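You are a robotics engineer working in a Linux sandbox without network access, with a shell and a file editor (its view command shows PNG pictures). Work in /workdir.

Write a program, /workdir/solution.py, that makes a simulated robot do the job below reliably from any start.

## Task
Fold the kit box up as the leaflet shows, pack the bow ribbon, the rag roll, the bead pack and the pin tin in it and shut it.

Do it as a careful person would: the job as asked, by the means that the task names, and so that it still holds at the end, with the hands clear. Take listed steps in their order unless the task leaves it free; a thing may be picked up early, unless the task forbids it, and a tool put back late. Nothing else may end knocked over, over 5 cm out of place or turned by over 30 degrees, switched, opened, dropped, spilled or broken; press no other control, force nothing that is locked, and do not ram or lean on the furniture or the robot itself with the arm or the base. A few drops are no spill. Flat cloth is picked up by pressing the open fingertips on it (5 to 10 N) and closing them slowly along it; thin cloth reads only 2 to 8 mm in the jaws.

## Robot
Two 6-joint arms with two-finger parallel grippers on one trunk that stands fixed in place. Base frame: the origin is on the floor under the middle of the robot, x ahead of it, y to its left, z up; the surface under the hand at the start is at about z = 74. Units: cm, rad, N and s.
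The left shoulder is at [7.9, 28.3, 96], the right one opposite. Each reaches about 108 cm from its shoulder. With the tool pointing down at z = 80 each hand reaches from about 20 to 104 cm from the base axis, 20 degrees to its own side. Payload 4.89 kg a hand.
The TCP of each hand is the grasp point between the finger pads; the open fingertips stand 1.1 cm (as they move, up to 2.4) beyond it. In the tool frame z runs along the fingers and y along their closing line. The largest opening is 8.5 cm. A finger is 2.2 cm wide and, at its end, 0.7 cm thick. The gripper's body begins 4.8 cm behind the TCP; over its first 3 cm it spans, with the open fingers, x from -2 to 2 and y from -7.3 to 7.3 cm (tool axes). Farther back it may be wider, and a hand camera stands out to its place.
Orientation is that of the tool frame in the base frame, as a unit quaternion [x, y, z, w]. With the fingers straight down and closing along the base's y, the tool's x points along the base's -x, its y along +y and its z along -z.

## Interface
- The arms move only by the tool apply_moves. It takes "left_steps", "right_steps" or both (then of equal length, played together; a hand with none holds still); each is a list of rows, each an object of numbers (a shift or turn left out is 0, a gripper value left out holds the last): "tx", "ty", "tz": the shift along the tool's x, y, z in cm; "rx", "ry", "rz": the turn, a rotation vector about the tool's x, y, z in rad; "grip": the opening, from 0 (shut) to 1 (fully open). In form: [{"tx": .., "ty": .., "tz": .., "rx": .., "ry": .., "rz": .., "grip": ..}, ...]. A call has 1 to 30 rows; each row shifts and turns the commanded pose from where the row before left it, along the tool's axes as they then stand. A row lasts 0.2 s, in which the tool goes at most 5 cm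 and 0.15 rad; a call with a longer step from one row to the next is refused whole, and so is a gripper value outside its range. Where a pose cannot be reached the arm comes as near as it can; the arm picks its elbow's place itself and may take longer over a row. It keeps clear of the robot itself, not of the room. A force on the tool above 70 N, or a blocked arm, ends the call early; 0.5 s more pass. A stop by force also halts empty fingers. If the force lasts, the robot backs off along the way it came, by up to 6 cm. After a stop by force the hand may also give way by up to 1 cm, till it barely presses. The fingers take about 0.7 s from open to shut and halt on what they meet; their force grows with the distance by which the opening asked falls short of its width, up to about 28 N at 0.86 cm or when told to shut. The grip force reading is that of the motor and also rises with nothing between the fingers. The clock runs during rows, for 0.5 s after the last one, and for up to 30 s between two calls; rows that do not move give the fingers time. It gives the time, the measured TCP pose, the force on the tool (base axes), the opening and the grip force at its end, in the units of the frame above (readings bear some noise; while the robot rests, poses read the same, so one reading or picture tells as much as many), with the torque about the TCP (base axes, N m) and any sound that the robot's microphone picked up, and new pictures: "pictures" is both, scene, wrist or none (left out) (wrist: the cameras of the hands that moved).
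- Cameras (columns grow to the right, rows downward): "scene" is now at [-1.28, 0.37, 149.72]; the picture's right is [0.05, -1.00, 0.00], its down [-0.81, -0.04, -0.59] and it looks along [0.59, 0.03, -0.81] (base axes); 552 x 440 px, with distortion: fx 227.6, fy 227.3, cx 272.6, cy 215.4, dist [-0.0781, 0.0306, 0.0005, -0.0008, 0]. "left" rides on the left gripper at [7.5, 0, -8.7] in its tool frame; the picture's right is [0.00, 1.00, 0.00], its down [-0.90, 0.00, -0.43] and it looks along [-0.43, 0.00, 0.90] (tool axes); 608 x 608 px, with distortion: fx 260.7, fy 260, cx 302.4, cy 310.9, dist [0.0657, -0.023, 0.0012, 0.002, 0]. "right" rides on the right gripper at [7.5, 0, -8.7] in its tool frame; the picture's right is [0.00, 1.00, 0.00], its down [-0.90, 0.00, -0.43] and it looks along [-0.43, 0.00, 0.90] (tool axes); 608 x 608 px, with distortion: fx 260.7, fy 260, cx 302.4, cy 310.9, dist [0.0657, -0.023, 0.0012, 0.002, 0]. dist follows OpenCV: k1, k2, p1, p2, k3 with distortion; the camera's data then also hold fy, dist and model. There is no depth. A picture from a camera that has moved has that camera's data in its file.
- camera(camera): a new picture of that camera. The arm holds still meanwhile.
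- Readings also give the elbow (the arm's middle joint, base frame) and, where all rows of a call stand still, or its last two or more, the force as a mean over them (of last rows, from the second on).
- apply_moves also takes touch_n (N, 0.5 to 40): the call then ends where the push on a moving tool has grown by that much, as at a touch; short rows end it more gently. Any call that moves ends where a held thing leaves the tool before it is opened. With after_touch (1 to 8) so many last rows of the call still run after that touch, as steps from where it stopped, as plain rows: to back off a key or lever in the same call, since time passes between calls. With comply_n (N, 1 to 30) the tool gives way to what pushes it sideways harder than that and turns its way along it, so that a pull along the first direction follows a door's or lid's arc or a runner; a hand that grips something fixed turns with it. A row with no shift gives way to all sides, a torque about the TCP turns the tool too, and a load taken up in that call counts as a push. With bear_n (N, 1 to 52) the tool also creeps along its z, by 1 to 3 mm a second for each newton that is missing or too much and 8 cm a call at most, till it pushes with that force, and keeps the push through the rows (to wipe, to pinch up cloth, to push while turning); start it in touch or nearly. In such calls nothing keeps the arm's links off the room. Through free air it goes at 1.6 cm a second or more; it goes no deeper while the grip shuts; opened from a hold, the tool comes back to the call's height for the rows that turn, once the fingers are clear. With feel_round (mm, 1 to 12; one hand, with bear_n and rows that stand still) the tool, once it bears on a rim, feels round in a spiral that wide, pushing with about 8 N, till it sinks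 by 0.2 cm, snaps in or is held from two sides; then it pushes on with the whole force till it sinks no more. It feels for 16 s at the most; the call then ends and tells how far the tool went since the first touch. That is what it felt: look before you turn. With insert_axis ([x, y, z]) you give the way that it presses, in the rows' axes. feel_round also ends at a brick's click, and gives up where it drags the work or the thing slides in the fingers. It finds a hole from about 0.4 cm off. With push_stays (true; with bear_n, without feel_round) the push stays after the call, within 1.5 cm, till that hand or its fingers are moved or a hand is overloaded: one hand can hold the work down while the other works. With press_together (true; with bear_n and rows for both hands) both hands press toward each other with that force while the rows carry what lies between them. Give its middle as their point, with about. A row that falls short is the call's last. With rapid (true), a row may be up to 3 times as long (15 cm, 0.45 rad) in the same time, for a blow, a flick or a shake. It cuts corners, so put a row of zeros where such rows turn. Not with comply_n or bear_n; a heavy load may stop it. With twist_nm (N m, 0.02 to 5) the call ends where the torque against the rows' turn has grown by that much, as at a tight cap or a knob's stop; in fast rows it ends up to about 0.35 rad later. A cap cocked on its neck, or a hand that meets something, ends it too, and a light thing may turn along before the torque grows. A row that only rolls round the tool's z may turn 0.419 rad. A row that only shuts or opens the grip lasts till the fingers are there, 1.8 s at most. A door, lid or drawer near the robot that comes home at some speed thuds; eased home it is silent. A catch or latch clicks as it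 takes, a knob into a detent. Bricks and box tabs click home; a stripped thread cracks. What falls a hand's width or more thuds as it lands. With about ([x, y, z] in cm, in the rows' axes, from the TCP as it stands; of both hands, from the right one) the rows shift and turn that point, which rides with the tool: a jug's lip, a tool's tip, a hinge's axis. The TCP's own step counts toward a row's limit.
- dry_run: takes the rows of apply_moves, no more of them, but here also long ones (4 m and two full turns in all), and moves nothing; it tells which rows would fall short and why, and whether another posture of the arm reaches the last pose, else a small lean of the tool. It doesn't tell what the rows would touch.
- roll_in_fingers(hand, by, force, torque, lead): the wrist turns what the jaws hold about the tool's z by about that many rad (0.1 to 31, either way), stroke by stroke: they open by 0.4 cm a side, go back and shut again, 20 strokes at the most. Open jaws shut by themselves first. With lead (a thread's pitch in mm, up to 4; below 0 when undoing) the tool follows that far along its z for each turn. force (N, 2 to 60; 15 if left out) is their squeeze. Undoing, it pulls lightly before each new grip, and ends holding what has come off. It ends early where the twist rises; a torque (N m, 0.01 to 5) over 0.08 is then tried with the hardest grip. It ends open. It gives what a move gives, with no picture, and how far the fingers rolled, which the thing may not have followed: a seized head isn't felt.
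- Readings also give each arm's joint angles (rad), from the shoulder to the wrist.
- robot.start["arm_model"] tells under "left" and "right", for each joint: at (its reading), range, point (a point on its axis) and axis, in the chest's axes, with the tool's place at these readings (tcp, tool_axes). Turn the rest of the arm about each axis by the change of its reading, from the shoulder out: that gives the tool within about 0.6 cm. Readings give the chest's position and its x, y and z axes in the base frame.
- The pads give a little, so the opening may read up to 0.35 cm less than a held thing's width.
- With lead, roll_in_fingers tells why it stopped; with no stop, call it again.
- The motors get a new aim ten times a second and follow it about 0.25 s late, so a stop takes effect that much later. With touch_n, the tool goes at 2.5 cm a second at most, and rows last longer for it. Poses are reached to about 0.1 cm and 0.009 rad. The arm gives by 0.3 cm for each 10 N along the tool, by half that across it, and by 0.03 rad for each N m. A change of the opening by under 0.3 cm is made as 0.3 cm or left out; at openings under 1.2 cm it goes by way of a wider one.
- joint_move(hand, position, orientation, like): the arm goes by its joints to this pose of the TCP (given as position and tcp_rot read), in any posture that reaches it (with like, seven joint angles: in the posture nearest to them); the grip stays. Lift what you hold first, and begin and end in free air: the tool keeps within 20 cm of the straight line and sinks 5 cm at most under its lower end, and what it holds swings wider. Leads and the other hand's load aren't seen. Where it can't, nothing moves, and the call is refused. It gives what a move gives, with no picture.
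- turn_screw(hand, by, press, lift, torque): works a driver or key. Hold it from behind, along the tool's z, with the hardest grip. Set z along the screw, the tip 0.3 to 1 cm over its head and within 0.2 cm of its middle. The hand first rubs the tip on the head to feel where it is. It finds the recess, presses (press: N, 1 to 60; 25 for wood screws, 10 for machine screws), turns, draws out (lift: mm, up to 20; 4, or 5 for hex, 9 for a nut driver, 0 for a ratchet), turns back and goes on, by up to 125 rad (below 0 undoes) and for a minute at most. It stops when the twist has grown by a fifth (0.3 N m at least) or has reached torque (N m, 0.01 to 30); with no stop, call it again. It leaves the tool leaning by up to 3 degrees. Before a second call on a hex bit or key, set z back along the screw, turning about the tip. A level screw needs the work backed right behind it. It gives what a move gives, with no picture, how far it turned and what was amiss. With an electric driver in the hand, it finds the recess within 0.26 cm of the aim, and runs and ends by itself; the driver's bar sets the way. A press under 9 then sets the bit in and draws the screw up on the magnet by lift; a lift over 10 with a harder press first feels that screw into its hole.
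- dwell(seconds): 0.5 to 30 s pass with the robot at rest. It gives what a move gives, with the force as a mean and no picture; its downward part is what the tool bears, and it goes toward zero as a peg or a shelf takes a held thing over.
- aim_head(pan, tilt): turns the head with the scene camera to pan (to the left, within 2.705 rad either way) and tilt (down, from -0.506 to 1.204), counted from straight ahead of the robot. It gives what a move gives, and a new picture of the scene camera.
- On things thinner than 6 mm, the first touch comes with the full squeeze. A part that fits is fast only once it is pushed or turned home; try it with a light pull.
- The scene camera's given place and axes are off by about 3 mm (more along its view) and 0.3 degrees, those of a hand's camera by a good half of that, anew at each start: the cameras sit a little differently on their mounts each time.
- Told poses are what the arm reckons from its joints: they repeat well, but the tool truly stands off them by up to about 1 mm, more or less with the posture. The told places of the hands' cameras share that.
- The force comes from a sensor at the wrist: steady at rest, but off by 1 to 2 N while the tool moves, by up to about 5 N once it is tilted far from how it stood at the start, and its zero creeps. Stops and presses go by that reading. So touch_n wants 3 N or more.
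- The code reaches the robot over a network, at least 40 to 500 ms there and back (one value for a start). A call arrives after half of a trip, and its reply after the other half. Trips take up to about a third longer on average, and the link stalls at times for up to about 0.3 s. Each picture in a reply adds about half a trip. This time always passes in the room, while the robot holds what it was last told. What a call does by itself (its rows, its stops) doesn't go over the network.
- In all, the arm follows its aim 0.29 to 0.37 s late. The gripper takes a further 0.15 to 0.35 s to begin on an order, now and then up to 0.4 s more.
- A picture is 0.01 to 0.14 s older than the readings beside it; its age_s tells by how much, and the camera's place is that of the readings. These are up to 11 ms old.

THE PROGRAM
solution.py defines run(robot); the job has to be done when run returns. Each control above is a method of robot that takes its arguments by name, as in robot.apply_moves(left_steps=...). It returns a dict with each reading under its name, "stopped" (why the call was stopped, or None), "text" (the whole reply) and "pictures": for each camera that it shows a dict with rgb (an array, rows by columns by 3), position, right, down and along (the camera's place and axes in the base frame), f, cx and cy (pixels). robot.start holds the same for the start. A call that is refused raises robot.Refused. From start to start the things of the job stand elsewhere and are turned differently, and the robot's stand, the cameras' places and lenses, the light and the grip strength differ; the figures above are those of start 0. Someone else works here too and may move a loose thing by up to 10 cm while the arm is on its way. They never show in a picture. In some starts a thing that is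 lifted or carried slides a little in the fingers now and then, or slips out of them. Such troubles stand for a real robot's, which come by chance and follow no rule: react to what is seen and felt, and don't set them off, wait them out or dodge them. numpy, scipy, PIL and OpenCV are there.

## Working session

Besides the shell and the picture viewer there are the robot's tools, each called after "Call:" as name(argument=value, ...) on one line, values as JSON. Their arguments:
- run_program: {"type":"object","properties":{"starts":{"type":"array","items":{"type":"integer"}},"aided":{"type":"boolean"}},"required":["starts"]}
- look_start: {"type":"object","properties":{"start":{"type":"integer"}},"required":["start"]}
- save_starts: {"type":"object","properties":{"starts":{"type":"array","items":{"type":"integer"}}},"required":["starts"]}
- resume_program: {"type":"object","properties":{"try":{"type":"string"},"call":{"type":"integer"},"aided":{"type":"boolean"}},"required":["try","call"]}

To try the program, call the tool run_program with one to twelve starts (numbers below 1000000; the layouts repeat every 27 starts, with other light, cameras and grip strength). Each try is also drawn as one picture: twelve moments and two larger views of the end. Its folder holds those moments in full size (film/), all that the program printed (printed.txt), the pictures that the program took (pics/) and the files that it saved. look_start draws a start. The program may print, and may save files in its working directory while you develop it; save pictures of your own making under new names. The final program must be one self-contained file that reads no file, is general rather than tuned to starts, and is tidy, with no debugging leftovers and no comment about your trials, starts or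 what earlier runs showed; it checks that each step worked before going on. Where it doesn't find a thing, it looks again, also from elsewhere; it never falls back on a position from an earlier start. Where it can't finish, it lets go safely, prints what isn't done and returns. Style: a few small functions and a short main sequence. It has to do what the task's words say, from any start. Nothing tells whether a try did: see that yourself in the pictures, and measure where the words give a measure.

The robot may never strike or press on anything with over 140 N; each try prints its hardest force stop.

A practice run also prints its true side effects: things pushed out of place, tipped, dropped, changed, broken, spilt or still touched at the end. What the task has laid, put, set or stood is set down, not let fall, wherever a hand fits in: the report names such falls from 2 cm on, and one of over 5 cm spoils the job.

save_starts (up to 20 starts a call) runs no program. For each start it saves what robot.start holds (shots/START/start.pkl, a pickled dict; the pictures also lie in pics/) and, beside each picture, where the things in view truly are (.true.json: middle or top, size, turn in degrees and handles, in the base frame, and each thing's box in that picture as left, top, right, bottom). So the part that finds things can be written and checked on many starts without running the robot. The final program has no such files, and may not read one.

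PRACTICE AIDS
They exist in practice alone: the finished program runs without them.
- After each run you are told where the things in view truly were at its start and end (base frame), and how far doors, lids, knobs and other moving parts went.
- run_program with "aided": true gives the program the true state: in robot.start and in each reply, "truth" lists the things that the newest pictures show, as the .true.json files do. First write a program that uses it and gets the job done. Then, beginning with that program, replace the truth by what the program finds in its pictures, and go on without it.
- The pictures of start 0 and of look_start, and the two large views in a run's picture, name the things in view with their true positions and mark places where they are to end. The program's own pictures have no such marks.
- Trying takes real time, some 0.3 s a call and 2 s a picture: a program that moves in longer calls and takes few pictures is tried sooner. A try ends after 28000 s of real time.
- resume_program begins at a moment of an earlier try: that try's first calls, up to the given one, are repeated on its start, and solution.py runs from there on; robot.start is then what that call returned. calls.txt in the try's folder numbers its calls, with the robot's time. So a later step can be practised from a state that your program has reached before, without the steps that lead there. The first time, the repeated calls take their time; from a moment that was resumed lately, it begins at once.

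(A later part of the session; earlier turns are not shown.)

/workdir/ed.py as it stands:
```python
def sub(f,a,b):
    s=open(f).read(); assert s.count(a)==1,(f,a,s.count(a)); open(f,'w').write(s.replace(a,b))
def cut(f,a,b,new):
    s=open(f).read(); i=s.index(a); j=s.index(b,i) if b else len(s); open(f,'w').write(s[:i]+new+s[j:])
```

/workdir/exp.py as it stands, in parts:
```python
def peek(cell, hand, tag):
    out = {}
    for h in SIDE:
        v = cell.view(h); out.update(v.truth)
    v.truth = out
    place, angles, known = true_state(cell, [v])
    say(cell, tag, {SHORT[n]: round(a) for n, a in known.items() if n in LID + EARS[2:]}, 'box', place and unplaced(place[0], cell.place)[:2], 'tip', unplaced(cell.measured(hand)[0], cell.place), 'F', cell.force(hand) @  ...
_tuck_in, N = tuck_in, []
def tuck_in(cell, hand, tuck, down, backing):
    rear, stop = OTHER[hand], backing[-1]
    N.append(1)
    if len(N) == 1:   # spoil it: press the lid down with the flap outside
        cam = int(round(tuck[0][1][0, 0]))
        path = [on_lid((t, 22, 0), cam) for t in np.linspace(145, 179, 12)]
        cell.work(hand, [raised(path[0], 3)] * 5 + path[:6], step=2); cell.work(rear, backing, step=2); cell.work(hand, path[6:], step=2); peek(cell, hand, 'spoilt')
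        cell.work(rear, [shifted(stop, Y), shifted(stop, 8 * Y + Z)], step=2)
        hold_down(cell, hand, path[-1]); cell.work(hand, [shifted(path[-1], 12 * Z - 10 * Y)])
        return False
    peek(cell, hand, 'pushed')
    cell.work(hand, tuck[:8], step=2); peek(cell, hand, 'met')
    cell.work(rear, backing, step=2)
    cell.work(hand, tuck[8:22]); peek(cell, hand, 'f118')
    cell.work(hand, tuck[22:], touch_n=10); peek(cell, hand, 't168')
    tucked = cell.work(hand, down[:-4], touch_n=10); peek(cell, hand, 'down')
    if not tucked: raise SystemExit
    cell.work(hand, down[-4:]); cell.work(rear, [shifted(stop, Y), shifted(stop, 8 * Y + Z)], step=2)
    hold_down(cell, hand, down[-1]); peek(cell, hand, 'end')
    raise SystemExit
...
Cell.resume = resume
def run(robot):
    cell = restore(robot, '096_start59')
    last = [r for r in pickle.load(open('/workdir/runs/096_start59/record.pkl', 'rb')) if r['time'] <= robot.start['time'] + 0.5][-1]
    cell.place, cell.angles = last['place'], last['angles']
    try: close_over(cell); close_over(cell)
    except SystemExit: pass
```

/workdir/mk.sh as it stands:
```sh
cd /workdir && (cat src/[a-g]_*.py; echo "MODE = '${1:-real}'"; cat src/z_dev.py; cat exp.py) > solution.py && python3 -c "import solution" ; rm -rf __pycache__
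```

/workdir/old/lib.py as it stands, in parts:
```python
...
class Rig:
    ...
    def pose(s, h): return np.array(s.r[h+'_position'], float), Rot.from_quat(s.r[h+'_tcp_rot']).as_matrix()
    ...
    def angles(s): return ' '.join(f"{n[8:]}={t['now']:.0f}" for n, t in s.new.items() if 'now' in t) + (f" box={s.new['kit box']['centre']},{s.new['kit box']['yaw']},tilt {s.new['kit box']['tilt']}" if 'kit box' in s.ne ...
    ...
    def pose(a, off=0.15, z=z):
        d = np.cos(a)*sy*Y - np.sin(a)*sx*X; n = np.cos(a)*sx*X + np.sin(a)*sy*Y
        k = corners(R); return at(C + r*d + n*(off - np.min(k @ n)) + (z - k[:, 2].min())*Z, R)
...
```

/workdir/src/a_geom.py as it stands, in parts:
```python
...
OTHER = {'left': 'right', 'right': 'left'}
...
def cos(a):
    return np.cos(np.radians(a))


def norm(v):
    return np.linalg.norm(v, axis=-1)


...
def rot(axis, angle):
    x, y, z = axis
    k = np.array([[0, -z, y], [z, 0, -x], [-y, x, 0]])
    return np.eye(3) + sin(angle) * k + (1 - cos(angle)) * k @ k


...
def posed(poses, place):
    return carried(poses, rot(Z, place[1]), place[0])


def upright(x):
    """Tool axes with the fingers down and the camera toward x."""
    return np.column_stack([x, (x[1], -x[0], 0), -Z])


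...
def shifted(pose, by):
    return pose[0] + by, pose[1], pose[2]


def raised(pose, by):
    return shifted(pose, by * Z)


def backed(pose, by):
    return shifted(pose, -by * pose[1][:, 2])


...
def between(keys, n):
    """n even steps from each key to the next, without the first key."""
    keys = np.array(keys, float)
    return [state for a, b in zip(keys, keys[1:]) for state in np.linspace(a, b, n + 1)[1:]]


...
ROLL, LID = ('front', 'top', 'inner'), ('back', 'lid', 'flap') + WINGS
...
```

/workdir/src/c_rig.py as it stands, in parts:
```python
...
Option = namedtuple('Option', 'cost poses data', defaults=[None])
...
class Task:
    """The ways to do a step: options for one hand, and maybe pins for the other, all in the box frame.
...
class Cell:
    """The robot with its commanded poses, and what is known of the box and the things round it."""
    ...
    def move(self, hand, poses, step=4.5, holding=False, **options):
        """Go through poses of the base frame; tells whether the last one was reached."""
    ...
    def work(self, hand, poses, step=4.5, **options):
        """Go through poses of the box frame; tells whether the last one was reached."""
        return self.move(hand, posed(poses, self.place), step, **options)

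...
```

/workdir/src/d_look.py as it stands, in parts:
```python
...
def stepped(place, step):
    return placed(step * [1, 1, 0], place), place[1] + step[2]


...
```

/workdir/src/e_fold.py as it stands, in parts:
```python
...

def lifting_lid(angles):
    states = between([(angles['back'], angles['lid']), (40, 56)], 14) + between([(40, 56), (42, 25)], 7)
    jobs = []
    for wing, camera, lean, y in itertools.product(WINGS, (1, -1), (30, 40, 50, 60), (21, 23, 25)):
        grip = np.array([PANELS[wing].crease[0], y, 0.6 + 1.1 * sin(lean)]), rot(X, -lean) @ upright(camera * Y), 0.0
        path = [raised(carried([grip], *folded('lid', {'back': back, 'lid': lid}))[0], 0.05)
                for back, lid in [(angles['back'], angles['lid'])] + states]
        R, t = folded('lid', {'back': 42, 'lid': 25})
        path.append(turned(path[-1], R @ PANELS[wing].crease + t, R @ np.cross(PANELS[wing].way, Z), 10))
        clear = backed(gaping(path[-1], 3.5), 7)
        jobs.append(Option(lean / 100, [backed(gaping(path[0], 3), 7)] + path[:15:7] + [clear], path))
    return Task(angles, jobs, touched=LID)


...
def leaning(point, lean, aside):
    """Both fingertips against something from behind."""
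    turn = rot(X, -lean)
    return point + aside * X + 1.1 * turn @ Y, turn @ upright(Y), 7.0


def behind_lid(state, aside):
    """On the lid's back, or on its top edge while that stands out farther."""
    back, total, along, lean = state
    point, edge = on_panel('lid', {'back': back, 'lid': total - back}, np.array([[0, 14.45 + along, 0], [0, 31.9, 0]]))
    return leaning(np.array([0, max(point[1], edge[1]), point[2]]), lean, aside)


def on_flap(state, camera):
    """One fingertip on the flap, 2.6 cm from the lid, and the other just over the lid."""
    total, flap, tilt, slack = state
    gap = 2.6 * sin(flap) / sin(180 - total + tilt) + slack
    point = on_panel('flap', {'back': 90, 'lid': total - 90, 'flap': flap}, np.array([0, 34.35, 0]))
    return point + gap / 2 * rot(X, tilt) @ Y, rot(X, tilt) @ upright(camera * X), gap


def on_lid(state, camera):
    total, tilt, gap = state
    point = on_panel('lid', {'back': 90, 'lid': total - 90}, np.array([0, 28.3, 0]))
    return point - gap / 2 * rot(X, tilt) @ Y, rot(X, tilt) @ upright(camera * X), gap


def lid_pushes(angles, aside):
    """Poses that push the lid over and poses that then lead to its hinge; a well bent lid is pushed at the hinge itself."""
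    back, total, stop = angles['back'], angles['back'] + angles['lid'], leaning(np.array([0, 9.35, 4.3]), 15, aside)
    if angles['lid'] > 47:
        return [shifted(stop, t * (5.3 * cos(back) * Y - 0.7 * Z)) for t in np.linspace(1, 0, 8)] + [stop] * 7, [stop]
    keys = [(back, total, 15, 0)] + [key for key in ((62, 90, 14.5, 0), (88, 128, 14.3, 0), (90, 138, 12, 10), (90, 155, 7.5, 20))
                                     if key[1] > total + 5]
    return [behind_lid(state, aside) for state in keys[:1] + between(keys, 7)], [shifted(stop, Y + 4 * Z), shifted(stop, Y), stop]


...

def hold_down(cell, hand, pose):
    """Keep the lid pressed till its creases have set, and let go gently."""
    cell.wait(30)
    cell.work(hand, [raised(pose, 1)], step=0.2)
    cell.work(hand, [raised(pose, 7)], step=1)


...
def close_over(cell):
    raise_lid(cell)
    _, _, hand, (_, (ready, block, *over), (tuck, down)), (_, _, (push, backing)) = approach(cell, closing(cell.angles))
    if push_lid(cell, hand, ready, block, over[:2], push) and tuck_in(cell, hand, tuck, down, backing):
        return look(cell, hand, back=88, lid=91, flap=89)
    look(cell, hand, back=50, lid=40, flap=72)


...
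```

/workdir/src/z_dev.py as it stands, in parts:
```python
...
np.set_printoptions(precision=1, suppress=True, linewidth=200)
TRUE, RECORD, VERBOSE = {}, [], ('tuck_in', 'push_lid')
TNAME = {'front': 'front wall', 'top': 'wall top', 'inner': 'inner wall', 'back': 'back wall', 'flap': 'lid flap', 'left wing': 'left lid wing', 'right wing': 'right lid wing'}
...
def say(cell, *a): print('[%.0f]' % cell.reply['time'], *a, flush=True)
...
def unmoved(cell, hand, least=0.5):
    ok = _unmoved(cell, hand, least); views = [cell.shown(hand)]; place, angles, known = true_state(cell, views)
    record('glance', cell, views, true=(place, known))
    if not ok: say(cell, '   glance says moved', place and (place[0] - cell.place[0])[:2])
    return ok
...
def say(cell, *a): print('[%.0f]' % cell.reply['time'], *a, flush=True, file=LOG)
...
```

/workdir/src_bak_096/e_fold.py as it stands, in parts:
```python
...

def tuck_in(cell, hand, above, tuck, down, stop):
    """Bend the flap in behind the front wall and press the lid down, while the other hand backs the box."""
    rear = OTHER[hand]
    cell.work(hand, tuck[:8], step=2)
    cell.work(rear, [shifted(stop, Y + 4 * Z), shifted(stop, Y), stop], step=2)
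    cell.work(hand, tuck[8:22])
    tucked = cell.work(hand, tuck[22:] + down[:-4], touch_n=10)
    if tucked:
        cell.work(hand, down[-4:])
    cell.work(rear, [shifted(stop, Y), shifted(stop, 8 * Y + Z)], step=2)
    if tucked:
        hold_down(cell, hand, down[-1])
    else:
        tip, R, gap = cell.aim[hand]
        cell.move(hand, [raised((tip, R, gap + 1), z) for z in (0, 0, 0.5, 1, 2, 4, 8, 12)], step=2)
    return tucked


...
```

```bash
cd /workdir; cat runs/100_start59/log.txt | cut -c1-260
```

```text
[1878]   sync left [-0.8  0.1 -0.5] mrad 7
[1878] close_over left room 1.6 cost 0.0
[1915]    ! force left tuck_in 1786 [1.3 2.  1.4] gap 0.0
[1917]    ! force right tuck_in 1786 [ 0.5  0.9 -1.8] gap 7.0
[1919]    ! force left tuck_in 1786 [2.4 1.  9.4] gap 0.0
[1919] spoilt {'ba': 90, 'li': 87, 'fl': 27, 'lw': 95, 'lbe': 92, 'rw': 95, 'rbe': 93} box [-0.1  0. ] tip [-0.1 -4.6  6.2] F [2.4 1.  9.4] [ 1.   0.4 -1.7]
[1921]    ! force right tuck_in 1787 [ 0.5 -1.1 -0.8] gap 7.0
[1957]    ! force left tuck_in 1788 [0.7 2.1 0.7] gap 0.0
[1960]   sync left [ 1.5 -0.3 -1. ] mrad 6
[1965]   sync left [-0.4 -0.8 -0.9] mrad 6
[1965]        ba=49 li=53 fl=40 lbe=89 rbe=88 moved -0.1 -0.0 -0.2 s 0.77 
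[1965] slide [ 2. -8.  6.]
[1987]   sync left [-3.4 -0.7  3.2] mrad 2
[1999]   sync right [ 1.7 -0.5  0.9] mrad 6
[2019]   sync right [0.1 0.3 0.4] mrad 5
[2028]   sync right [ 0.5 -1.6  0.2] mrad 6
[2028]        ba=46 li=54 fl=42 moved 0.1 0.1 0.4 s 0.69 || fl:42/54
[2028]    short by [0.1 0.1] -0
[2047]   sync right [0.2 0.7 0.2] mrad 6
[2055]   sync left [ 2.3  0.7 -1.2] mrad 4
[2055] close_over left room 1.5 cost 0.0
[2079] pushed {'ba': 73, 'li': 53, 'fl': 54, 'lw': 95, 'lbe': 89, 'rw': 95} box [ 0. -1.] tip [ 0.  -3.7 23.6] F [0.7 0.9 0.8] [-0.1  0.6 -1.2]
[2082]    ! force left tuck_in 1791 [1.1 0.2 3.8] gap 4.4
[2082] met {'ba': 72, 'li': 56, 'fl': 102, 'lbe': 90, 'rw': 95, 'rbe': 90} box [ 0. -1.] tip [ 0.  -6.6 10.8] F [1.1 0.2 3.8] [ 1.2  2.2 -1.8]
[2084]    ! force right tuck_in 1792 [ 0.2  4.4 -1.5] gap 7.0
[2087]    ! force left tuck_in 1793 [1.  0.7 1.8] gap 3.4
[2087] f118 {'ba': 74, 'li': 56, 'fl': 101, 'lw': 95, 'lbe': 90, 'rw': 95, 'rbe': 90} box [ 0. -1.] tip [ 0.  -5.5  9.9] F [1.  0.7 1.8] [ 0.1  1.9 -0.8]
[2090]    ! force left tuck_in 1794 [0.8 1.4 0.7] gap 3.7
[2090] t168 {'ba': 74, 'li': 50, 'lbe': 90, 'rw': 95, 'rbe': 90} box [ 0. -1.] tip [ 0.  -5.5  7.4] F [0.8 1.4 0.7] [ 0.5  1.  -0.2]
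[2094]    ! force left tuck_in 1795 [0.6 1.8 4.2] gap 5.3
[2094] down {'ba': 74, 'li': 50, 'lbe': 90, 'rbe': 90} box [ 0.  -1.1] tip [ 0.  -7.3  6. ] F [0.6 1.8 4.2] [ 0.5  0.8 -0.7]
[2096]    ! force left tuck_in 1797 [ 3.  -6.2 16.4] gap 5.5
[2098]    ! force right tuck_in 1797 [ 0.4 -1.1 -0.6] gap 7.0
[2132] end {'ba': 50, 'li': 50, 'lw': 95, 'lbe': 90, 'rw': 95, 'rbe': 90} box [0. 0.] tip [ 0.1 -7.3 12. ] F [0.8 1.5 0.3] [ 0.4 -1.4 -0.4]
```

```bash
cd /workdir; python3 - <<'E'
from ed import *
f='src/e_fold.py'
cut(f,'def lid_pushes','def hold_down','''def lid_push(angles, stop, aside):
    """Poses that push the lid over; a lid that is already well bent would give way, so it is first pushed at its hinge."""
    back, total, end = angles['back'], angles['back'] + angles['lid'], (90, 155, 7.5, 20)
    if angles['lid'] > WELL_BENT:
        push = [shifted(stop, t * (5.3 * cos(back) * Y - 0.7 * Z)) for t in np.linspace(1, 0, 8)]
        return push + [behind_lid(state, aside) for state in between([(90, 155, -1, 15), end], 8) + [end] * 7]
    keys = [(back, total, 15, 0)] + [key for key in ((62, 90, 14.5, 0), (88, 128, 14.3, 0), (90, 138, 12, 10), end) if key[1] > total + 5]
    return [behind_lid(state, aside) for state in keys[:1] + between(keys, 7)]


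def closing(angles):
    """One hand pushes the lid over.  The other follows the flap's arc till it meets it, wherever it stands, and tucks it in."""
    pins, jobs = [], []
    for aside in (0, 2.5, -2.5):
        stop = leaning(np.array([0, 9.35, 4.3]), 15, aside)
        push = lid_push(angles, stop, aside)
        first = shifted(push[0], 1.5 * Y)
        pins.append(Option(abs(aside) / 5, [backed(first, 6), first, push[-1], stop], [first] + push))
    tuck = [(145, np.clip(angles['flap'] - 6, 50, 64), 12, 0.9), (158, 70, 15, 0.3), (158, 93, 22, 0.3), (159, 118, 30, 0.3), (168, 118, 30, 0.3)]
    for camera in (1, -1):
        poses = [on_flap(state, camera) for state in tuck]
        down = [on_lid(state, camera) for state in between([(168, 30, poses[-1][2]), (171, 16, 4.8), (175, 8, 5.2), (181.5, 8, 5.2)], 7)]
        block = np.array([0, -10.1, 3.5]), rot(X, 45 if angles['lid'] > WELL_BENT else 30) @ upright(camera * X), 0.0
        way = [backed(block, 8), block, raised(backed(block, 8), 6), backed(poses[0], 5)] + poses + down[-1:] + [raised(down[-1], 7)]
        jobs.append(Option(0, way, ([on_flap(state, camera) for state in tuck[:1] + between(tuck, 7)], down)))
    return Task(angles, jobs, pins, touched=ROLL, held=LID)


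def push_lid(cell, hand, ready, block, over, push):
    """Push the lid over from behind, while a fingertip at the front wall keeps the box from sliding off."""
    rear = OTHER[hand]
    moves = (hand, [block]), (rear, push[:-7]), (hand, [ready]), (rear, push[-7:]), (hand, over)
    if all(cell.work(who, poses, touch_n=20) for who, poses in moves):
        cell.place = stepped(cell.place, -0.3 * Y)
        cell.angles.update(back=88, lid=65)
        if unmoved(cell, hand, 0.3):
            return True
    reached = np.argmin([norm(pose[0] - cell.aim[rear][0]) for pose in posed(push, cell.place)])
    cell.move(hand, [backed(cell.aim[hand], 6)])
    cell.work(rear, push[reached::-1] + [backed(push[0], 6)])
    return False


''')
cut(f,'def tuck_in(','    cell.work(hand, tuck[8:22])','''def tuck_in(cell, hand, tuck, down, stop):
    """Bend the flap in behind the front wall and press the lid down, while the other hand backs the box."""
    rear = OTHER[hand]
    cell.work(hand, tuck[:8], step=2)
    cell.work(rear, [shifted(stop, Y + 4 * Z), shifted(stop, Y), stop], step=2)
''')
sub(f,"(_, _, (push, backing)) = approach","(_, (*_, stop), push) = approach")
sub(f,"tuck, down, backing):\n        return look","tuck, down, stop):\n        return look")
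sub(f,'''def lifting_lid(angles):''','''WELL_BENT = 46


def lifting_lid(angles):''')
sub('exp.py','''def tuck_in(cell, hand, tuck, down, backing):
    rear, stop = OTHER[hand], backing[-1]''','''def tuck_in(cell, hand, tuck, down, stop):
    rear, backing = OTHER[hand], [shifted(stop, Y + 4 * Z), shifted(stop, Y), stop]''')
sub('exp.py','''    cell.work(rear, backing, step=2)
    cell.work(hand, tuck[8:22])''','''    cell.work(rear, backing, step=2); peek(cell, hand, 'stop')
    cell.work(hand, tuck[8:22])''')
E
sh mk.sh real
```

```text
(no output)
```

Call:
resume_program(try="096_start59", call=555, aided=true)

```text
start 59: the program ran to its end; ended at 2004 s after 33 calls; force stops 0; side effects: none; picture: runs/101_start59/film.png
truly, at the start (base frame, cm): kit box middle [34.8, -53.3, 74.1], turned -171.0 degrees; bow ribbon middle [26.6, -23.5, 76.1], turned -87.0 degrees; kit box inside top [34.8, -53.5, 74.3], turned -171.0 degrees; rag roll middle [35.1, -23.0, 76.2], turned -87.0 degrees; bead pack middle [43.3, -22.5, 76.1], turned -87.0 degrees; pin tin middle [51.6, -22.0, 76.0], turned -87.0 degrees; kit box left side middle [47.4, -51.3, 74.1], turned to 0.0 degrees (shut 90.0, open 0.0); kit box back wall middle [36.7, -65.0, 74.1], turned to -0.0 degrees (shut 90.0, open 0.0); kit box left back ear middle [49.3, -62.9, 74.1], turned to 0.0 degrees (shut 90.0, open 0.0); kit box front wall middle [32.9, -41.7, 74.1], turned to -0.0 degrees (shut 90.0, open 0.0); kit box left front ear middle [45.6, -39.7, 74.1], turned to -0.0 degrees (shut 90.0, open 0.0); kit box wall top middle [32.4, -38.7, 74.1], turned to -0.0 degrees (shut 90.0, open 0.0); kit box right side middle [22.1, -55.4, 74.1], turned to 0.0 degrees (shut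 90.0, open 0.0); kit box inner wall middle [32.0, -35.8, 74.1], turned to -0.0 degrees (shut 90.0, open 0.0); kit box right back ear middle [24.0, -67.0, 74.1], turned to 0.0 degrees (shut 90.0, open 0.0); kit box right front ear middle [20.3, -43.8, 74.1], turned to -0.0 degrees (shut 90.0, open 0.0)
truly, at the end (base frame, cm): kit box middle [46.5, -43.8, 74.1], turned -179.0 degrees; bow ribbon middle [42.9, -47.5, 75.5], turned -26.0 degrees; kit box inside top [46.5, -44.0, 74.3], turned -179.0 degrees; rag roll middle [50.2, -47.3, 75.6], turned -26.0 degrees; bead pack middle [42.8, -40.2, 75.5], turned -89.0 degrees; pin tin middle [50.1, -40.1, 75.4], turned -26.0 degrees; kit box lid flap middle [46.5, -48.7, 95.9], turned to 40.5 degrees (shut 90.0, open 0.0); kit box lid middle [46.6, -53.4, 86.6], turned to 55.1 degrees (shut 90.0, open 0.0); kit box back wall middle [46.6, -54.6, 76.3], turned to 53.5 degrees (shut 90.0, open 0.0); kit box left lid wing middle [56.1, -51.2, 86.3], turned to 95.1 degrees (shut 90.0, open 0.0); kit box left back ear middle [53.8, -52.4, 76.8], turned to 93.8 degrees (shut 90.0, open 0.0); kit box right back ear middle [39.3, -52.5, 76.8], turned to 94.1 degrees (shut 90.0, open 0.0); kit box right lid wing middle [37.0, -51.4, 86.3], turned to 95.1 degrees (shut 90.0, open 0.0); kit box wall top middle [46.4, -35.0, 79.5], turned to 89.0 degrees (shut 90.0, open 0.0); kit box left side middle [56.7, -43.7, 76.8], turned to 89.2 degrees (shut 90.0, open 0.0); kit box inner wall middle [46.4, -35.3, 76.9], turned to 90.2 degrees (shut 90.0, open 0.0)
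truly, parts that move: kit box left side turns from 90 (shut) to 0 (open) degrees: 0 at the start, 0 to 89.4 on the way, 89.2 at the end; kit box back wall turns from 90 (shut) to 0 (open) degrees: -0 at the start, -0 to 90.7 on the way, 53.5 at the end; kit box left back ear turns from 90 (shut) to 0 (open) degrees: 0 at the start, 0 to 99.3 on the way, 93.8 at the end; kit box front wall turns from 90 (shut) to 0 (open) degrees: -0 at the start, -0 to 90.5 on the way, 89.5 at the end; kit box left front ear turns from 90 (shut) to 0 (open) degrees: -0 at the start, -0 to 89.6 on the way, 89.6 at the end; kit box wall top turns from 90 (shut) to 0 (open) degrees: -0 at the start, -0 to 89.3 on the way, 89 at the end; kit box right side turns from 90 (shut) to 0 (open) degrees: 0 at the start, 0 to 89.7 on the way, 89.5 at the end; kit box inner wall turns from 90 (shut) to 0 (open) degrees: -0 at the start, -0 to 90.2 on the way, 90.2 at the end
```

```bash
cd /workdir; grep -v sync runs/101_start59/log.txt | cut -c1-260
```

```text
[1878] close_over left room 1.6 cost 0.0
[1914]    ! force left tuck_in 1790 [1.  2.4 1.6] gap 0.0
[1916]    ! force right tuck_in 1790 [0.9 1.2 0.3] gap 7.0
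[1918]    ! force left tuck_in 1790 [2.2 1.2 9.8] gap 0.0
[1918] spoilt {'ba': 90, 'li': 87, 'fl': 26, 'lw': 95, 'lbe': 92, 'rw': 95, 'rbe': 93} box [-0.1  0. ] tip [-0.  -4.7  6.2] F [2.2 1.2 9.8] [ 0.8  0.8 -1.1]
[1920]    ! force right tuck_in 1791 [ 1.5 -0.1 -0.7] gap 7.0
[1956]    ! force left tuck_in 1792 [0.7 2.1 0.5] gap 0.0
[1964]        ba=49 li=53 fl=39 lbe=87 rbe=89 moved -0.1 -0.0 0.1 s 0.77 
[1980] close_over left room 1.7 cost 0.0
[1991]    ! right <genexpr> 1407 stopped in row 14 (right hand): the force on the tool changed by as much as was asked; the commanded pose now lies on the row's line, as far along as the tool got [ 1.   2.4 -1.4]
[1992]    ! force left push_lid 1413 [0.9 1.9 0.3] gap 0.0
[1996]    ! force right push_lid 1414 [ 1.2 -0.  -1.5] gap 7.0
[2004]        ba=51 li=53 fl=68 lbe=93 rbe=93 moved -0.1 -3.1 -0.2 s 0.55 0.62 || fl:68/40
```

```bash
cd /workdir; python3 - <<'E'
from ed import *
f='src/e_fold.py'
cut(f,'def lid_push','def closing','''def lid_push(angles, aside):
    """Poses that push the lid over; a lid that is already well bent would give way, so it is pushed near its hinge."""
    back, total, end = angles['back'], angles['back'] + angles['lid'], (90, 155, 7.5, 20)
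    if angles['lid'] > WELL_BENT:
        keys = [(back, total, 1.8, 0), (91, 91 + min(angles['lid'], 58), 2.2, 15), (90, 155, 4, 20), end, end]
    else:
        keys = [(back, total, 15, 0)] + [key for key in ((62, 90, 14.5, 0), (88, 128, 14.3, 0), (90, 138, 12, 10), end) if key[1] > total + 5]
    return [behind_lid(state, aside) for state in keys[:1] + between(keys, 7)]


''')
sub(f,'''        stop = leaning(np.array([0, 9.35, 4.3]), 15, aside)
        push = lid_push(angles, stop, aside)
''','''        push, stop = lid_push(angles, aside), leaning(np.array([0, 9.35, 4.3]), 15, aside)
''')
sub(f,'''    cell.move(hand, [backed(cell.aim[hand], 6)])
    cell.work(rear, push[reached::-1] + [backed(push[0], 6)])
''','''    cell.work(rear, push[reached::-1] + [backed(push[0], 6)])
    cell.move(hand, [backed(cell.aim[hand], 6)])
''')
sub(f,'touch_n=20) for','touch_n=30) for')
sub('exp.py','''def run(robot):''','''_push_lid = push_lid
def push_lid(cell, hand, ready, block, over, push):
    if not N: return _push_lid(cell, hand, ready, block, over, push)
    rear = OTHER[hand]; cell.work(hand, [block], touch_n=30)
    for i in range(0, len(push) - 7, 4):
        ok = cell.work(rear, push[i:i + 4], touch_n=30); peek(cell, rear, 'push%d' % i)
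        if not ok: raise SystemExit
    cell.work(hand, [ready] + over); cell.place = stepped(cell.place, -0.3 * Y)
    return True
def run(robot):''')
E
sh mk.sh real
```

```text
(no output)
```

Call:
resume_program(try="096_start59", call=555, aided=true)

```text
start 59: the program ran to its end; ended at 2058 s after 69 calls; force stops 0; side effects: none; picture: runs/102_start59/film.png
truly, at the start (base frame, cm): kit box middle [34.8, -53.3, 74.1], turned -171.0 degrees; bow ribbon middle [26.6, -23.5, 76.1], turned -87.0 degrees; kit box inside top [34.8, -53.5, 74.3], turned -171.0 degrees; rag roll middle [35.1, -23.0, 76.2], turned -87.0 degrees; bead pack middle [43.3, -22.5, 76.1], turned -87.0 degrees; pin tin middle [51.6, -22.0, 76.0], turned -87.0 degrees; kit box left side middle [47.4, -51.3, 74.1], turned to 0.0 degrees (shut 90.0, open 0.0); kit box back wall middle [36.7, -65.0, 74.1], turned to -0.0 degrees (shut 90.0, open 0.0); kit box left back ear middle [49.3, -62.9, 74.1], turned to 0.0 degrees (shut 90.0, open 0.0); kit box front wall middle [32.9, -41.7, 74.1], turned to -0.0 degrees (shut 90.0, open 0.0); kit box left front ear middle [45.6, -39.7, 74.1], turned to -0.0 degrees (shut 90.0, open 0.0); kit box wall top middle [32.4, -38.7, 74.1], turned to -0.0 degrees (shut 90.0, open 0.0); kit box right side middle [22.1, -55.4, 74.1], turned to 0.0 degrees (shut 90.0, open 0.0); kit box inner wall middle [32.0, -35.8, 74.1], turned to -0.0 degrees (shut 90.0, open 0.0); kit box right back ear middle [24.0, -67.0, 74.1], turned to 0.0 degrees (shut 90.0, open 0.0); kit box right front ear middle [20.3, -43.8, 74.1], turned to -0.0 degrees (shut 90.0, open 0.0)
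truly, at the end (base frame, cm): kit box middle [46.5, -46.2, 74.1], turned -180.0 degrees; kit box wall top middle [46.4, -37.4, 79.5], turned to 89.2 degrees (shut 90.0, open 0.0); kit box back wall middle [46.5, -55.5, 76.8], turned to 87.7 degrees (shut 90.0, open 0.0); kit box inner wall middle [46.4, -37.7, 76.9], turned to 90.0 degrees (shut 90.0, open 0.0); kit box lid flap middle [46.4, -38.2, 76.7], turned to 85.9 degrees (shut 90.0, open 0.0); kit box front wall middle [46.4, -37.0, 76.8], turned to 89.5 degrees (shut 90.0, open 0.0); kit box lid middle [46.5, -46.9, 79.2], turned to 93.9 degrees (shut 90.0, open 0.0); kit box right back ear middle [39.3, -55.1, 76.8], turned to 89.5 degrees (shut 90.0, open 0.0); kit box right front ear middle [39.2, -37.4, 76.8], turned to 89.6 degrees (shut 90.0, open 0.0); kit box right lid wing middle [36.9, -46.7, 77.1], turned to 94.4 degrees (shut 90.0, open 0.0); kit box right side middle [36.3, -46.3, 76.8], turned to 89.6 degrees (shut 90.0, open 0.0); kit box left side middle [56.6, -46.2, 76.8], turned to 89.6 degrees (shut 90.0, open 0.0); goods board middle [39.1, -22.7, 74.4], turned -87.0 degrees; box leaflet middle [73.6, -53.7, 87.3], turned -100.0 degrees
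truly, parts that move: kit box left side turns from 90 (shut) to 0 (open) degrees: 0 at the start, 0 to 89.6 on the way, 89.6 at the end; kit box back wall turns from 90 (shut) to 0 (open) degrees: -0 at the start, -0 to 90.5 on the way, 87.7 at the end; kit box left back ear turns from 90 (shut) to 0 (open) degrees: 0 at the start, 0 to 93.9 on the way, 89.5 at the end; kit box front wall turns from 90 (shut) to 0 (open) degrees: -0 at the start, -0 to 89.5 on the way, 89.5 at the end; kit box left front ear turns from 90 (shut) to 0 (open) degrees: -0 at the start, -0 to 89.6 on the way, 89.6 at the end; kit box wall top turns from 90 (shut) to 0 (open) degrees: -0 at the start, -0 to 89.3 on the way, 89.2 at the end; kit box right side turns from 90 (shut) to 0 (open) degrees: 0 at the start, 0 to 89.7 on the way, 89.6 at the end; kit box inner wall turns from 90 (shut) to 0 (open) degrees: -0 at the start, -0 to 90 on the way, 90 at the end
```

```bash
cd /workdir; grep -v "sync\|! force" runs/102_start59/log.txt | cut -c1-260
```

```text
[1878] close_over left room 1.6 cost 0.0
[1918] spoilt {'ba': 90, 'li': 87, 'fl': 28, 'lw': 95, 'lbe': 92, 'rw': 95, 'rbe': 93} box [-0.1  0. ] tip [-0.1 -4.6  6.3] F [-0.1  3.2  9.4] [ 0.7  0.5 -1. ]
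[1964]        ba=49 li=53 fl=41 lbe=89 rbe=89 moved -0.1 -0.0 -0.1 s 0.77 
[1980] close_over left room 1.7 cost 0.0
[1988] push0 {'ba': 60, 'li': 55, 'lw': 95, 'lbe': 89, 'rw': 95, 'rbe': 89} box [ 0. -0.] tip [ 0.  12.2  6.6] F [-0.7  0.6 -0.5] [1.1 1.6 0.5]
[1991] push4 {'ba': 79, 'li': 57, 'lw': 94, 'lbe': 94, 'rw': 95, 'rbe': 89} box [ 0.  -0.6] tip [-0.   9.1  6.8] F [1.3 1.9 1.2] [ 1.3 -0.   0.4]
[1993] push8 {'ba': 85, 'li': 62, 'fl': 42, 'lw': 94, 'lbe': 94, 'rw': 95, 'rbe': 89} box [ 0.  -0.5] tip [0.  7.7 6.8] F [ 0.2  1.2 -1.1] [1.2 0.8 0.5]
[1995] push12 {'ba': 87, 'li': 67, 'fl': 42, 'lw': 94, 'lbe': 94, 'rw': 95, 'rbe': 89} box [ 0.  -0.5] tip [-0.   6.6  6.9] F [ 1.4  0.7 -0.6] [1.5 0.1 0.5]
[1996] push16 {'ba': 87, 'li': 68, 'fl': 42, 'lw': 94, 'lbe': 94, 'rw': 95, 'rbe': 90} box [ 0.  -0.5] tip [-0.   4.8  7.7] F [ 0.5  1.1 -0.8] [0.9 0.6 0.6]
[1998] push20 {'ba': 85, 'li': 69, 'fl': 42, 'lw': 94, 'lbe': 94, 'rw': 95, 'rbe': 90} box [ 0.  -0.5] tip [-0.   3.5  8.4] F [ 1.1  1.  -1.1] [0.8 1.  0.7]
[2001] pushed {'ba': 85, 'li': 70, 'fl': 42, 'lw': 94, 'lbe': 90, 'rw': 95} box [ 0.  -0.2] tip [ 0.  -6.6 20.1] F [0.2 1.3 0.7] [ 0.7 -0.2 -0.8]
[2005] met {'ba': 86, 'li': 74, 'fl': 58, 'lw': 94, 'lbe': 89, 'rw': 95} box [ 0.  -0.2] tip [ 0.  -6.7 10.7] F [0.4 1.4 1.6] [ 0.6 -0.1 -1.3]
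[2007] stop {'ba': 86, 'li': 74, 'fl': 61, 'lw': 94, 'lbe': 89, 'rw': 95} box [ 0.1 -0.3] tip [ 0.  -6.7 10.6] F [0.8 0.7 1.2] [ 1.3  1.6 -0.9]
[2012] f118 {'ba': 86, 'li': 74, 'fl': 109, 'lw': 94, 'lbe': 89, 'rw': 95} box [ 0.1 -0.2] tip [-0.  -5.5  9.8] F [ 1.5 -1.6  1.8] [ 0.9  3.6 -1.3]
[2014] t168 {'ba': 87, 'li': 81, 'fl': 109, 'lw': 94, 'lbe': 89, 'rw': 94} box [ 0.  -0.1] tip [-0.  -5.7  7.5] F [ 0.7 -3.3  2.6] [ 0.8  4.5 -1.3]
[2019] down {'ba': 88, 'li': 90, 'fl': 89, 'lw': 94, 'lbe': 89, 'rw': 94} box [ 0.  -0.3] tip [-0.1 -7.3  5.8] F [0.7 1.  2. ] [ 0.6  0.4 -0.1]
[2057] end {'ba': 88, 'li': 94, 'fl': 86, 'lbe': 90, 'rw': 94, 'rbe': 90} box [ 0.  -0.3] tip [ 0.  -7.3 11.9] F [0.7 1.2 0.7] [ 0.9 -0.3 -1. ]
```

```bash
cd /workdir; : > exp.py; sh mk.sh real; cat mock.py | head -70; (ONLY=1 PACK=0 timeout 500 python3 mock.py $(seq 0 13) > mockA.txt 2>&1 &  ONLY=1 PACK=0 timeout 500 python3 mock.py $(seq 14 26) > mockB.txt 2>&1; wait); cat mockA.txt mockB.txt | cut -c1-200 | tail -60
```

```text
"""Offline walk through the whole job with a robot that follows every row."""
import sys, time, pickle, os, glob, traceback
import numpy as np
src=''.join(open(f).read() for f in sorted(glob.glob('src/[a-f]_*.py')))
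exec(compile(src,'all','exec'))
from devutil import truth, start
np.set_printoptions(precision=1, suppress=True)
LOG=[]
class Robot:
    def __init__(s, st): s.start=dict(st); s.start.pop('pictures')
    def dwell(s, seconds): return s.start
def move(self, hand, poses, step=4.5, holding=False, **o):
    sp,j=arm_spheres(hand,poses); ap=apart(sp,arm_spheres(OTHER[hand],[self.aim[OTHER[hand]]])[0]).min()
    fx=(self.fixtures.query(sp[:,4:])[0]-RADII[4:]).min()
    if os.environ.get('DBG') and j.min()<-0.2: print(hand,j,wrist_roll(hand,*stack(poses)))
    if min(j.min(),ap,fx)<-0.2: LOG.append('!%s j%.1f a%.1f f%.1f'%(sys._getframe(2).f_code.co_name,j.min(),ap,fx))
    self.rows_=getattr(self,'rows_',0)+len(list(self.rows(hand,poses,step)))
    self.aim[hand]=poses[-1]; self.reply[hand+'_finger_gap']=0.9
    f=sys._getframe(1)
    if f.f_code.co_name=='transfer':
        v=f.f_back.f_locals; self.reply[hand+'_finger_gap']=v['width']
        if o.get('touch_n')==5: self.true_goods[v['name']]=(poses[-1][0]-1.2*poses[-1][1][:,2])*[1,1,0]+74.3*Z,self.place[1]; LOG.append('%s%.1f/%.1f'%(hand[0],v['choice'].room,v['choice'].job.cost))
    return True
Cell.move=move; Cell.view=lambda self,c: None
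measure=lambda cell,views,expected: True
unmoved=lambda cell,hand,least=0: True
_slide=slide
def slide(cell,step):
    LOG.append('slide%s'%step); _slide(cell,step)
_approach=approach
def approach(cell,task,*later):
    c=_approach(cell,task,*later); LOG.append('%s%.1f'%(c.hand[0],c.room)); return c
def explain(cell,task):
    for hand in task.hands:
      for h,opts,card in ((hand,task.jobs,task.untouched),(OTHER[hand],task.pins,task.card)):
        rows=[]
        for o in opts:
            P=posed(o.poses,cell.place); sp,room=cell.room(h,P,cell.place,task.card,card,task.tips); j=arm_spheres(h,P)[1]
            th=cell.fixtures.query(sp)[0]-RADII; th[:,:4]+=1
            rows.append((room.min(),room,j,th.min(1),th.argmin(1)))
        if rows: print('   ',h,'job' if opts is task.jobs else 'pin','room %s joints %s things %s %s'%max(rows,key=lambda r:r[0])[1:])
_choose=Cell.choose
def choose(self,task,place):
    self.last=task; return _choose(self,task,place)
Cell.choose=choose
def layout(s):
    if not os.path.exists('layouts.pkl'): raise SystemExit('no layouts')
    return pickle.load(open('layouts.pkl','rb'))[s]
def note_goods(cell,view,near):
    for n,p in cell.true_goods.items():
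        if norm((p[0]-near)[:2])<24: cell.goods[n]=p
    avoid_goods(cell)
def walk(s):
    L=layout(s); cell=Cell(Robot(start(s))); cell.place=L['box']; cell.table=L['table']; cell.true_goods=dict(L['goods']); cell.board=L['board']
    cell.avoid(board=placed(sheet(BOARD+0.9*Z),L['board']),walls=wall_points(L['table']*[1,0.97,1]+[3,0,0]),leaflet=leaflet_points(L['leaflet']),goods=placed(sheet(rectangle(-3, 3, -15.5, 15.5, 3.4)), cell.board))
    steps=[(raise_sides,)]+[(fold_ear,n) for n in EARS]+[(tip_over,'front',35),(roll_in,)]+[(fold_up,n,88,146,0.5,168) for n in WINGS]+[(fold_up,'flap',58,132,0.5,0),(tip_over,'back',28),*[(pack,)]*int(os.environ.get('PACK',1)),(shut_lid,)]
    if os.environ.get('ONLY'):
        steps=steps[-2:]; cell.angles.update({**dict.fromkeys(SIDES+EARS+ROLL+WINGS,90.),'flap':71,'back':33})
    t=time.time(); LOG.clear()
    try:
        for f,*a in steps:
            LOG.append('| '+(''.join(w[0] for w in a[0].split()) if a else f.__name__[:4])+':'); f(cell,*a)
        LOG.append('OK')
    except Failed as e: explain(cell,cell.last); LOG.append('FAILED %s in %s'%(e,[f.name for f in traceback.extract_tb(sys.exc_info()[2])][1:]))
    out=[]
    for l in LOG:
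        if not out or out[-1]!=l: out.append(l)
    print(s,' '.join(out),'%.0fs %d rows'%(time.time()-t,cell.rows_),flush=True); return cell
if __name__=='__main__':
    for s in (map(int,sys.argv[1:]) if sys.argv[1:] else range(27)): walk(s)
0 | b: | shut: r2.5 l1.5 OK 1s 586 rows
1 | b: | shut: r2.5 slide[ 2. -4.  6.] l1.5 OK 2s 662 rows
2 | b: | shut: r2.5 l2.0 OK 1s 561 rows
3 | b: | shut: r2.5 l2.0 OK 1s 559 rows
4 | b: | shut: r2.5 slide[ 2. -6.  0.] l1.5 !bring j4.9 a-3.5 f9.0 OK 3s 691 rows
5 | b: | shut: r2.5 slide[-4. -2.  0.] l1.5 OK 2s 821 rows
6 | b: | shut: r2.5 slide[ 4. -4. 12.] l1.5 OK 3s 680 rows
7 | b: | shut: r2.4 slide[-4. -8.  0.] l1.5 OK 5s 846 rows
8 | b: | shut: r2.5 l1.5 OK 1s 511 rows
9 | b: | shut: r2.5 slide[-4. -4.  0.] l1.5 OK 2s 799 rows
10 | b: | shut: r2.5 l1.5 !bring j18.0 a-0.3 f9.8 OK 1s 608 rows
11 | b: | shut: r2.5 slide[-2. -2.  0.] l1.5 OK 1s 844 rows
12 | b: | shut: l2.5 l1.5 OK 1s 624 rows
13 | b: | shut: r2.5 slide[ 0. -2. -6.] l2.0 OK 1s 846 rows
14 | b: | shut: r2.5 l1.5 OK 1s 561 rows
15 | b: | shut: r2.5 l1.5 OK 1s 555 rows
16 | b: | shut: r2.5 slide[-2.  0.  0.] l1.5 OK 1s 729 rows
17 | b: | shut: r2.5 l1.5 OK 1s 535 rows
18 | b: | shut: r2.5 slide[  4. -14.  12.] l1.5 OK 12s 831 rows
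19 | b: | shut: r2.5 slide[ 0. -4.  0.] l2.0 OK 2s 789 rows
20 | b: | shut: r2.5 slide[ -2. -12. -12.] l1.5 OK 8s 868 rows
21 | b: | shut: r2.5 slide[ -2. -12.   6.] l1.7 OK 7s 898 rows
22 | b: | shut: r2.5 l1.5 OK 0s 477 rows
23 | b: | shut: r2.5 slide[12. -6. 18.] l1.5 OK 9s 778 rows
24 | b: | shut: r2.5 slide[ 0. -8.  0.] l2.0 OK 4s 872 rows
25 | b: | shut: r2.5 slide[ 4. -4.  0.] l1.5 OK 3s 852 rows
26 | b: | shut: r2.5 slide[ -4.  -4. -12.] l1.5 OK 3s 840 rows
```

```bash
cd /workdir; cat src/b_see.py
```

```text
# ---------------------------------------------------------------- pictures

GRID = np.stack(np.meshgrid(np.arange(0., 140), np.arange(-130., 80), TABLE, indexing='ij'), -1)[:, :, 0]


class View:
    """A picture with its camera and the arms' spheres, which hide parts of it."""

    def __init__(self, name, picture, arms, mount):
        self.name, self.lens, self.arms = name, picture, arms
        self.colour = cv2.GaussianBlur(np.log(picture['rgb'].astype(np.float32) + 12), (0, 0), 0.8)
        self.remount(mount)

    def remount(self, mount):
        """mount is how the camera truly sits off its told place: a shift and a turn in its own axes."""
        axes = np.array([self.lens[key] for key in ('right', 'down', 'along')], float)
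        self.eye = self.lens['position'] + mount[:3] @ axes
        self.axes = Rotation.from_rotvec(mount[3:], degrees=True).as_matrix().T @ axes

    def project(self, points):
        d = (points - self.eye) @ self.axes.T
        x, y = np.moveaxis(d[..., :2] / np.maximum(d[..., 2:], 0.1), -1, 0)
        k1, k2, p1, p2, k3 = self.lens['dist']
        r2 = np.minimum(x * x + y * y, 2.8)
        g = 1 + r2 * (k1 + r2 * (k2 + r2 * k3))
        return np.stack([self.lens['f'] * (x * g + 2 * p1 * x * y + p2 * (r2 + 2 * x * x)) + self.lens['cx'],
                         self.lens['fy'] * (y * g + p1 * (r2 + 2 * y * y) + 2 * p2 * x * y) + self.lens['cy']], -1)

    def read(self, pixels):
        """Logarithms of red, green and blue at an array of rows of pixels."""
        return cv2.remap(self.colour, pixels.astype(np.float32), None, cv2.INTER_LINEAR, borderMode=cv2.BORDER_REPLICATE)

    def shows(self, points):
        pixels, rays, spheres = self.project(points), points - self.eye, self.arms - self.eye
        inside = np.all((pixels > 6) & (pixels < np.array(self.colour.shape[1::-1]) - 6), -1)
        along, far2 = unit(rays) @ spheres.T, (spheres ** 2).sum(1)
        size = np.tile(RADII, 2) * 1.15 + 0.3
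        hit = (along > size) & (along < np.linalg.norm(rays, axis=-1)[..., None]) & (far2 - along ** 2 < size ** 2)
        return inside & (rays @ self.axes[2] > 1) & ~hit.any(-1)


def edges(view, points, ways, reach):
    """Edges that cross the normals of lines at points, within reach pixels.

    Gives their offsets and strengths, and by how many pixels each line moves for a cm along x, y and z.
    """
    pixels = view.project(points)
    slopes = (view.project(points[:, None] + 0.01 * np.eye(3)) - pixels[:, None]) / 0.01
    along = unit(np.einsum('ni,nij->nj', ways, slopes))
    normals, steps = along[:, ::-1] * [1, -1], np.arange(-reach - 2, reach + 3)
    lines = pixels[:, None] + steps[:, None] * normals[:, None]
    colour = sum(view.read(lines + k * along[:, None]) for k in (-3, -1.5, 0, 1.5, 3)) / 5
    rise = norm(colour[:, 2:] - colour[:, :-2]) / 2
    before, at, after = rise[:, :-2], rise[:, 1:-1], rise[:, 2:]
    peak = (at >= before) & (at > after)
    offsets = steps[2:-2] + peak * (after - before) / (2 * np.maximum(2 * at - before - after, 1e-6))
    return offsets, peak * at ** 2 / (at ** 2 + 0.05 ** 2), np.einsum('nij,nj->ni', slopes, normals)


def nearest(offsets, strengths, spread):
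    """For each line, the weight and offset of the edge that suits it best."""
    weights = strengths * np.exp(-(offsets / spread) ** 2 / 2)
    return weights.max(1), offsets[np.arange(len(offsets)), weights.argmax(1)]


def traits(view, points):
    """Warmth, greenness and brightness at a grid of points, against those of the blue table; and where they count."""
    def sample(grid):
        colour = view.read(view.project(grid))
        near = norm(grid - view.eye) < 3 * (view.eye[2] - TABLE)
        return colour @ np.array([[1, 0, -1], [-0.5, 1, -0.5], [1 / 3] * 3]).T, view.shows(grid) & near & (colour.max(2) > 3.6)
    (values, seen), (table, lit) = sample(points), sample(GRID[::2, ::2])
    table = table[lit & (table[..., 2] > 4)]
    if len(table) < 100:
        return np.moveaxis(values, 2, 0), 0 * seen
    return np.moveaxis(values - np.median(table[table[:, 0] <= np.percentile(table[:, 0], 16)], 0), 2, 0), seen


def surfaces(views):
    """Maps of the table's plane: where it looks like the table, like paper and like card or wood."""
    votes, counts = 0, 0
    for view in views:
        (warmth, _, light), seen = traits(view, GRID)
        seen = seen * (light > -0.9)
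        votes += seen * np.array([warmth < 0.13, (warmth > 0.15) & (warmth < 0.38), warmth > 0.4])
        counts += seen
    return votes / np.maximum(counts, 1)


def filled(outlines, place, shape=GRID.shape[:2], corner=GRID[0, 0]):
    """Map of the cells that outlines cover at a place (origin, yaw)."""
    mask = np.zeros(shape, np.float32)
    for outline in outlines:
        cv2.fillPoly(mask, [np.int32(16 * (placed(outline, place) - corner)[:, 1::-1])], 1, shift=4)
    return mask


def peak(scores, yaws, grid):
    """The highest score in a stack of maps, and its place."""
    k, *at = np.unravel_index(np.argmax(scores), np.shape(scores))
    return scores[k][tuple(at)], (grid[tuple(at)], float(yaws[k]))


def match(thing, inside, around, outside):
    """Score and place where one map is high within the inside outlines, and another in the outside ones round them."""
    yaws, scores = range(-180, 180, 3), []
    for yaw in yaws:
        core, halo = (filled(outlines, (0, yaw), (81, 81), -40) for outlines in (inside, outside))
        halo *= 1 - core
        scores.append(sum(cv2.filter2D(np.float32(image), -1, mask / mask.sum() / 2, borderType=cv2.BORDER_CONSTANT)
                          for image, mask in ((thing, core), (around, halo))))
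    return peak(scores, yaws, GRID)


BLANK = [panel[3] for panel in PANELS.values()]
BOARD = rectangle(-5.5, 5.5, -17, 17)


def find_things(views):
    """The least score, the places of the blank, the board and the leaflet's foot, and the table's outline."""
    table, paper, card = surfaces(views)
    a, blank = match(card - table, BLANK, table - card, [outline + 3 * heading(way) for outline in BLANK for way in range(0, 360, 45)])
    b, board = match(card + paper - table, [BOARD * 0.95], table - card - paper, [rectangle(-8, 8, -19.5, 19.5)])
    known = ndimage.binary_dilation(filled(BLANK, blank) + filled([BOARD], board), iterations=2)
    parts = ndimage.label(ndimage.binary_opening(table > 0.6, np.ones((3, 3))) | known)[0]
    top = (parts == np.bincount(parts[known]).argmax()) & (table > 0.6)
    outline = GRID[top][ConvexHull(GRID[top][:, :2]).vertices]
    free = known | (filled([outline], (0, 0)) == 0)
    c, leaflet = match(np.where(free, -1, card + paper - table), [rectangle(-20, 20, 0.5, 5)], table - card - paper, [rectangle(-24, 24, -3, 1.5)])
    return min(a + 0.2, b + 0.1, c), blank, board, leaflet, outline


# Width, length and height of the goods; all but the bead pack are round.
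GOODS = {'bow ribbon': (5.4, 5.4, 2.5), 'rag roll': (5.2, 5.2, 2.6), 'bead pack': (4.4, 6.0, 2.4), 'pin tin': (5.0, 5.0, 2.2)}


def good_outline(name):
    width, length, height = GOODS[name]
    if width != length:
        return rectangle(-width / 2, width / 2, -length / 2, length / 2, height)
    return np.array([width / 2 * heading(a) + height * Z for a in range(0, 360, 15)])


def good_points(name, place):
    top = sheet(good_outline(name))
    return placed(np.r_[top, top * [1, 1, 0.4]], place)


def edge_map(values, seen):
    """Edges of a stack of maps, as complex numbers with twice their normals' angles and a size of up to 1."""
    slopes = ndimage.gaussian_filter(values, (0, 0.7, 0.7), (0, 1, 0)) + 1j * ndimage.gaussian_filter(values, (0, 0.7, 0.7), (0, 0, 1))
    return seen * (slopes ** 2).sum(0) / ((np.abs(slopes) ** 2).sum(0) + 0.04 ** 2)


def rim_match(lines, outline):
    """Map of how well edges run along an outline, with four cells to a cm."""
    points, ways = trace(outline, 0.4)
    return -np.mean([(np.roll(lines, -np.int32(np.round(4 * point[:2])), (0, 1)) * (way[0] - 1j * way[1]) ** 2).real
                     for point, way in zip(points, ways)], 0)


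def find_goods(view, near, table):
    """Score and place of each good's best match within 24 cm of a point and within the table's outline."""
    grid = np.stack(np.meshgrid(*[np.arange(-24, 24, 0.25) + middle for middle in near[:2]], TABLE, indexing='ij'), -1)[:, :, 0]
    (warmth, green, light), seen = top = traits(view, grid + 2.9 * Z)
    lines = 0.85 * edge_map(*top) + 0.4 * edge_map(*traits(view, grid + 0.6 * Z))
    plain, tin, mean, square = (ndimage.uniform_filter(1.0 * image, 13) for image in (
        seen * (warmth > 0.11) * (warmth < 0.55) * (green < 0.13), seen * (green > 0.13), light, light ** 2))
    check = square - mean ** 2 > 0.2 ** 2
    looks = {'bow ribbon': plain * ~check, 'rag roll': plain * check, 'bead pack': plain * ~check, 'pin tin': tin * 1.4}
    found = {}
    for name, like in looks.items():
        yaws = range(0, 180 if name == 'bead pack' else 1, 4)
        weight = np.clip(2.5 * like - 0.9, 0, 1) * (depth_inside(table, grid) > 0)
        found[name] = peak([weight * rim_match(lines, placed(good_outline(name), (0, yaw))) for yaw in yaws], yaws, grid)
    return found


def leaflet_points(place):
    return placed(np.array([(x, 9.65 + s * 10.2 * (1 - z / 28), z) for x in np.linspace(-21.5, 21.5, 36)
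                            for z in np.linspace(0, 27, 24) for s in (1, -1)]), place)


def wall_points(table):
    """The room's walls rise from the table's far edges."""
    corners = cv2.boxPoints(cv2.minAreaRect(np.float32(table[:, :2])))
    points, ways = trace(np.c_[corners, np.zeros(4)], 3)
    far = np.abs(np.cross(points, ways)[:, 2]) > 70
    return np.concatenate([0.975 * points[far] + z * Z for z in range(75, 150, 3)])
```

```bash
cd /workdir; sed -i 's/^Cell.move=move; /Cell.resume=lambda self,hand,gap: None\nCell.move=move; /' mock.py; (ONLY=1 PACK=0 timeout 500 python3 mock.py $(seq 0 13) > mockA.txt 2>&1 &  ONLY=1 PACK=0 timeout 500 python3 mock.py $(seq 14 26) > mockB.txt 2>&1; wait); cat mockA.txt mockB.txt | grep -c OK;  cat mockA.txt mockB.txt | grep '!\|FAIL'
cat >> src/z_dev.py <<'E'
_resume = Cell.resume
def resume(self, hand, gap):
    old = self.aim[hand]; _resume(self, hand, gap)
    if sys._getframe(1).f_code.co_name == 'travel' and norm(self.aim[hand][0] - old[0]) > 0.6: say(self, '  sync', hand, self.aim[hand][0] - old[0], 'mrad %.0f' % (1000 * np.abs(self.aim[hand][1] - old[1]).max()))
Cell.resume = resume
E
sed -i "s/TRUE, RECORD, VERBOSE = {}, \[\], ('tuck_in', 'push_lid')/TRUE, RECORD, VERBOSE = {}, [], ('tuck_in',)/" src/z_dev.py; sh mk.sh real; python3 -c "import solution"
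```

```text
27
```

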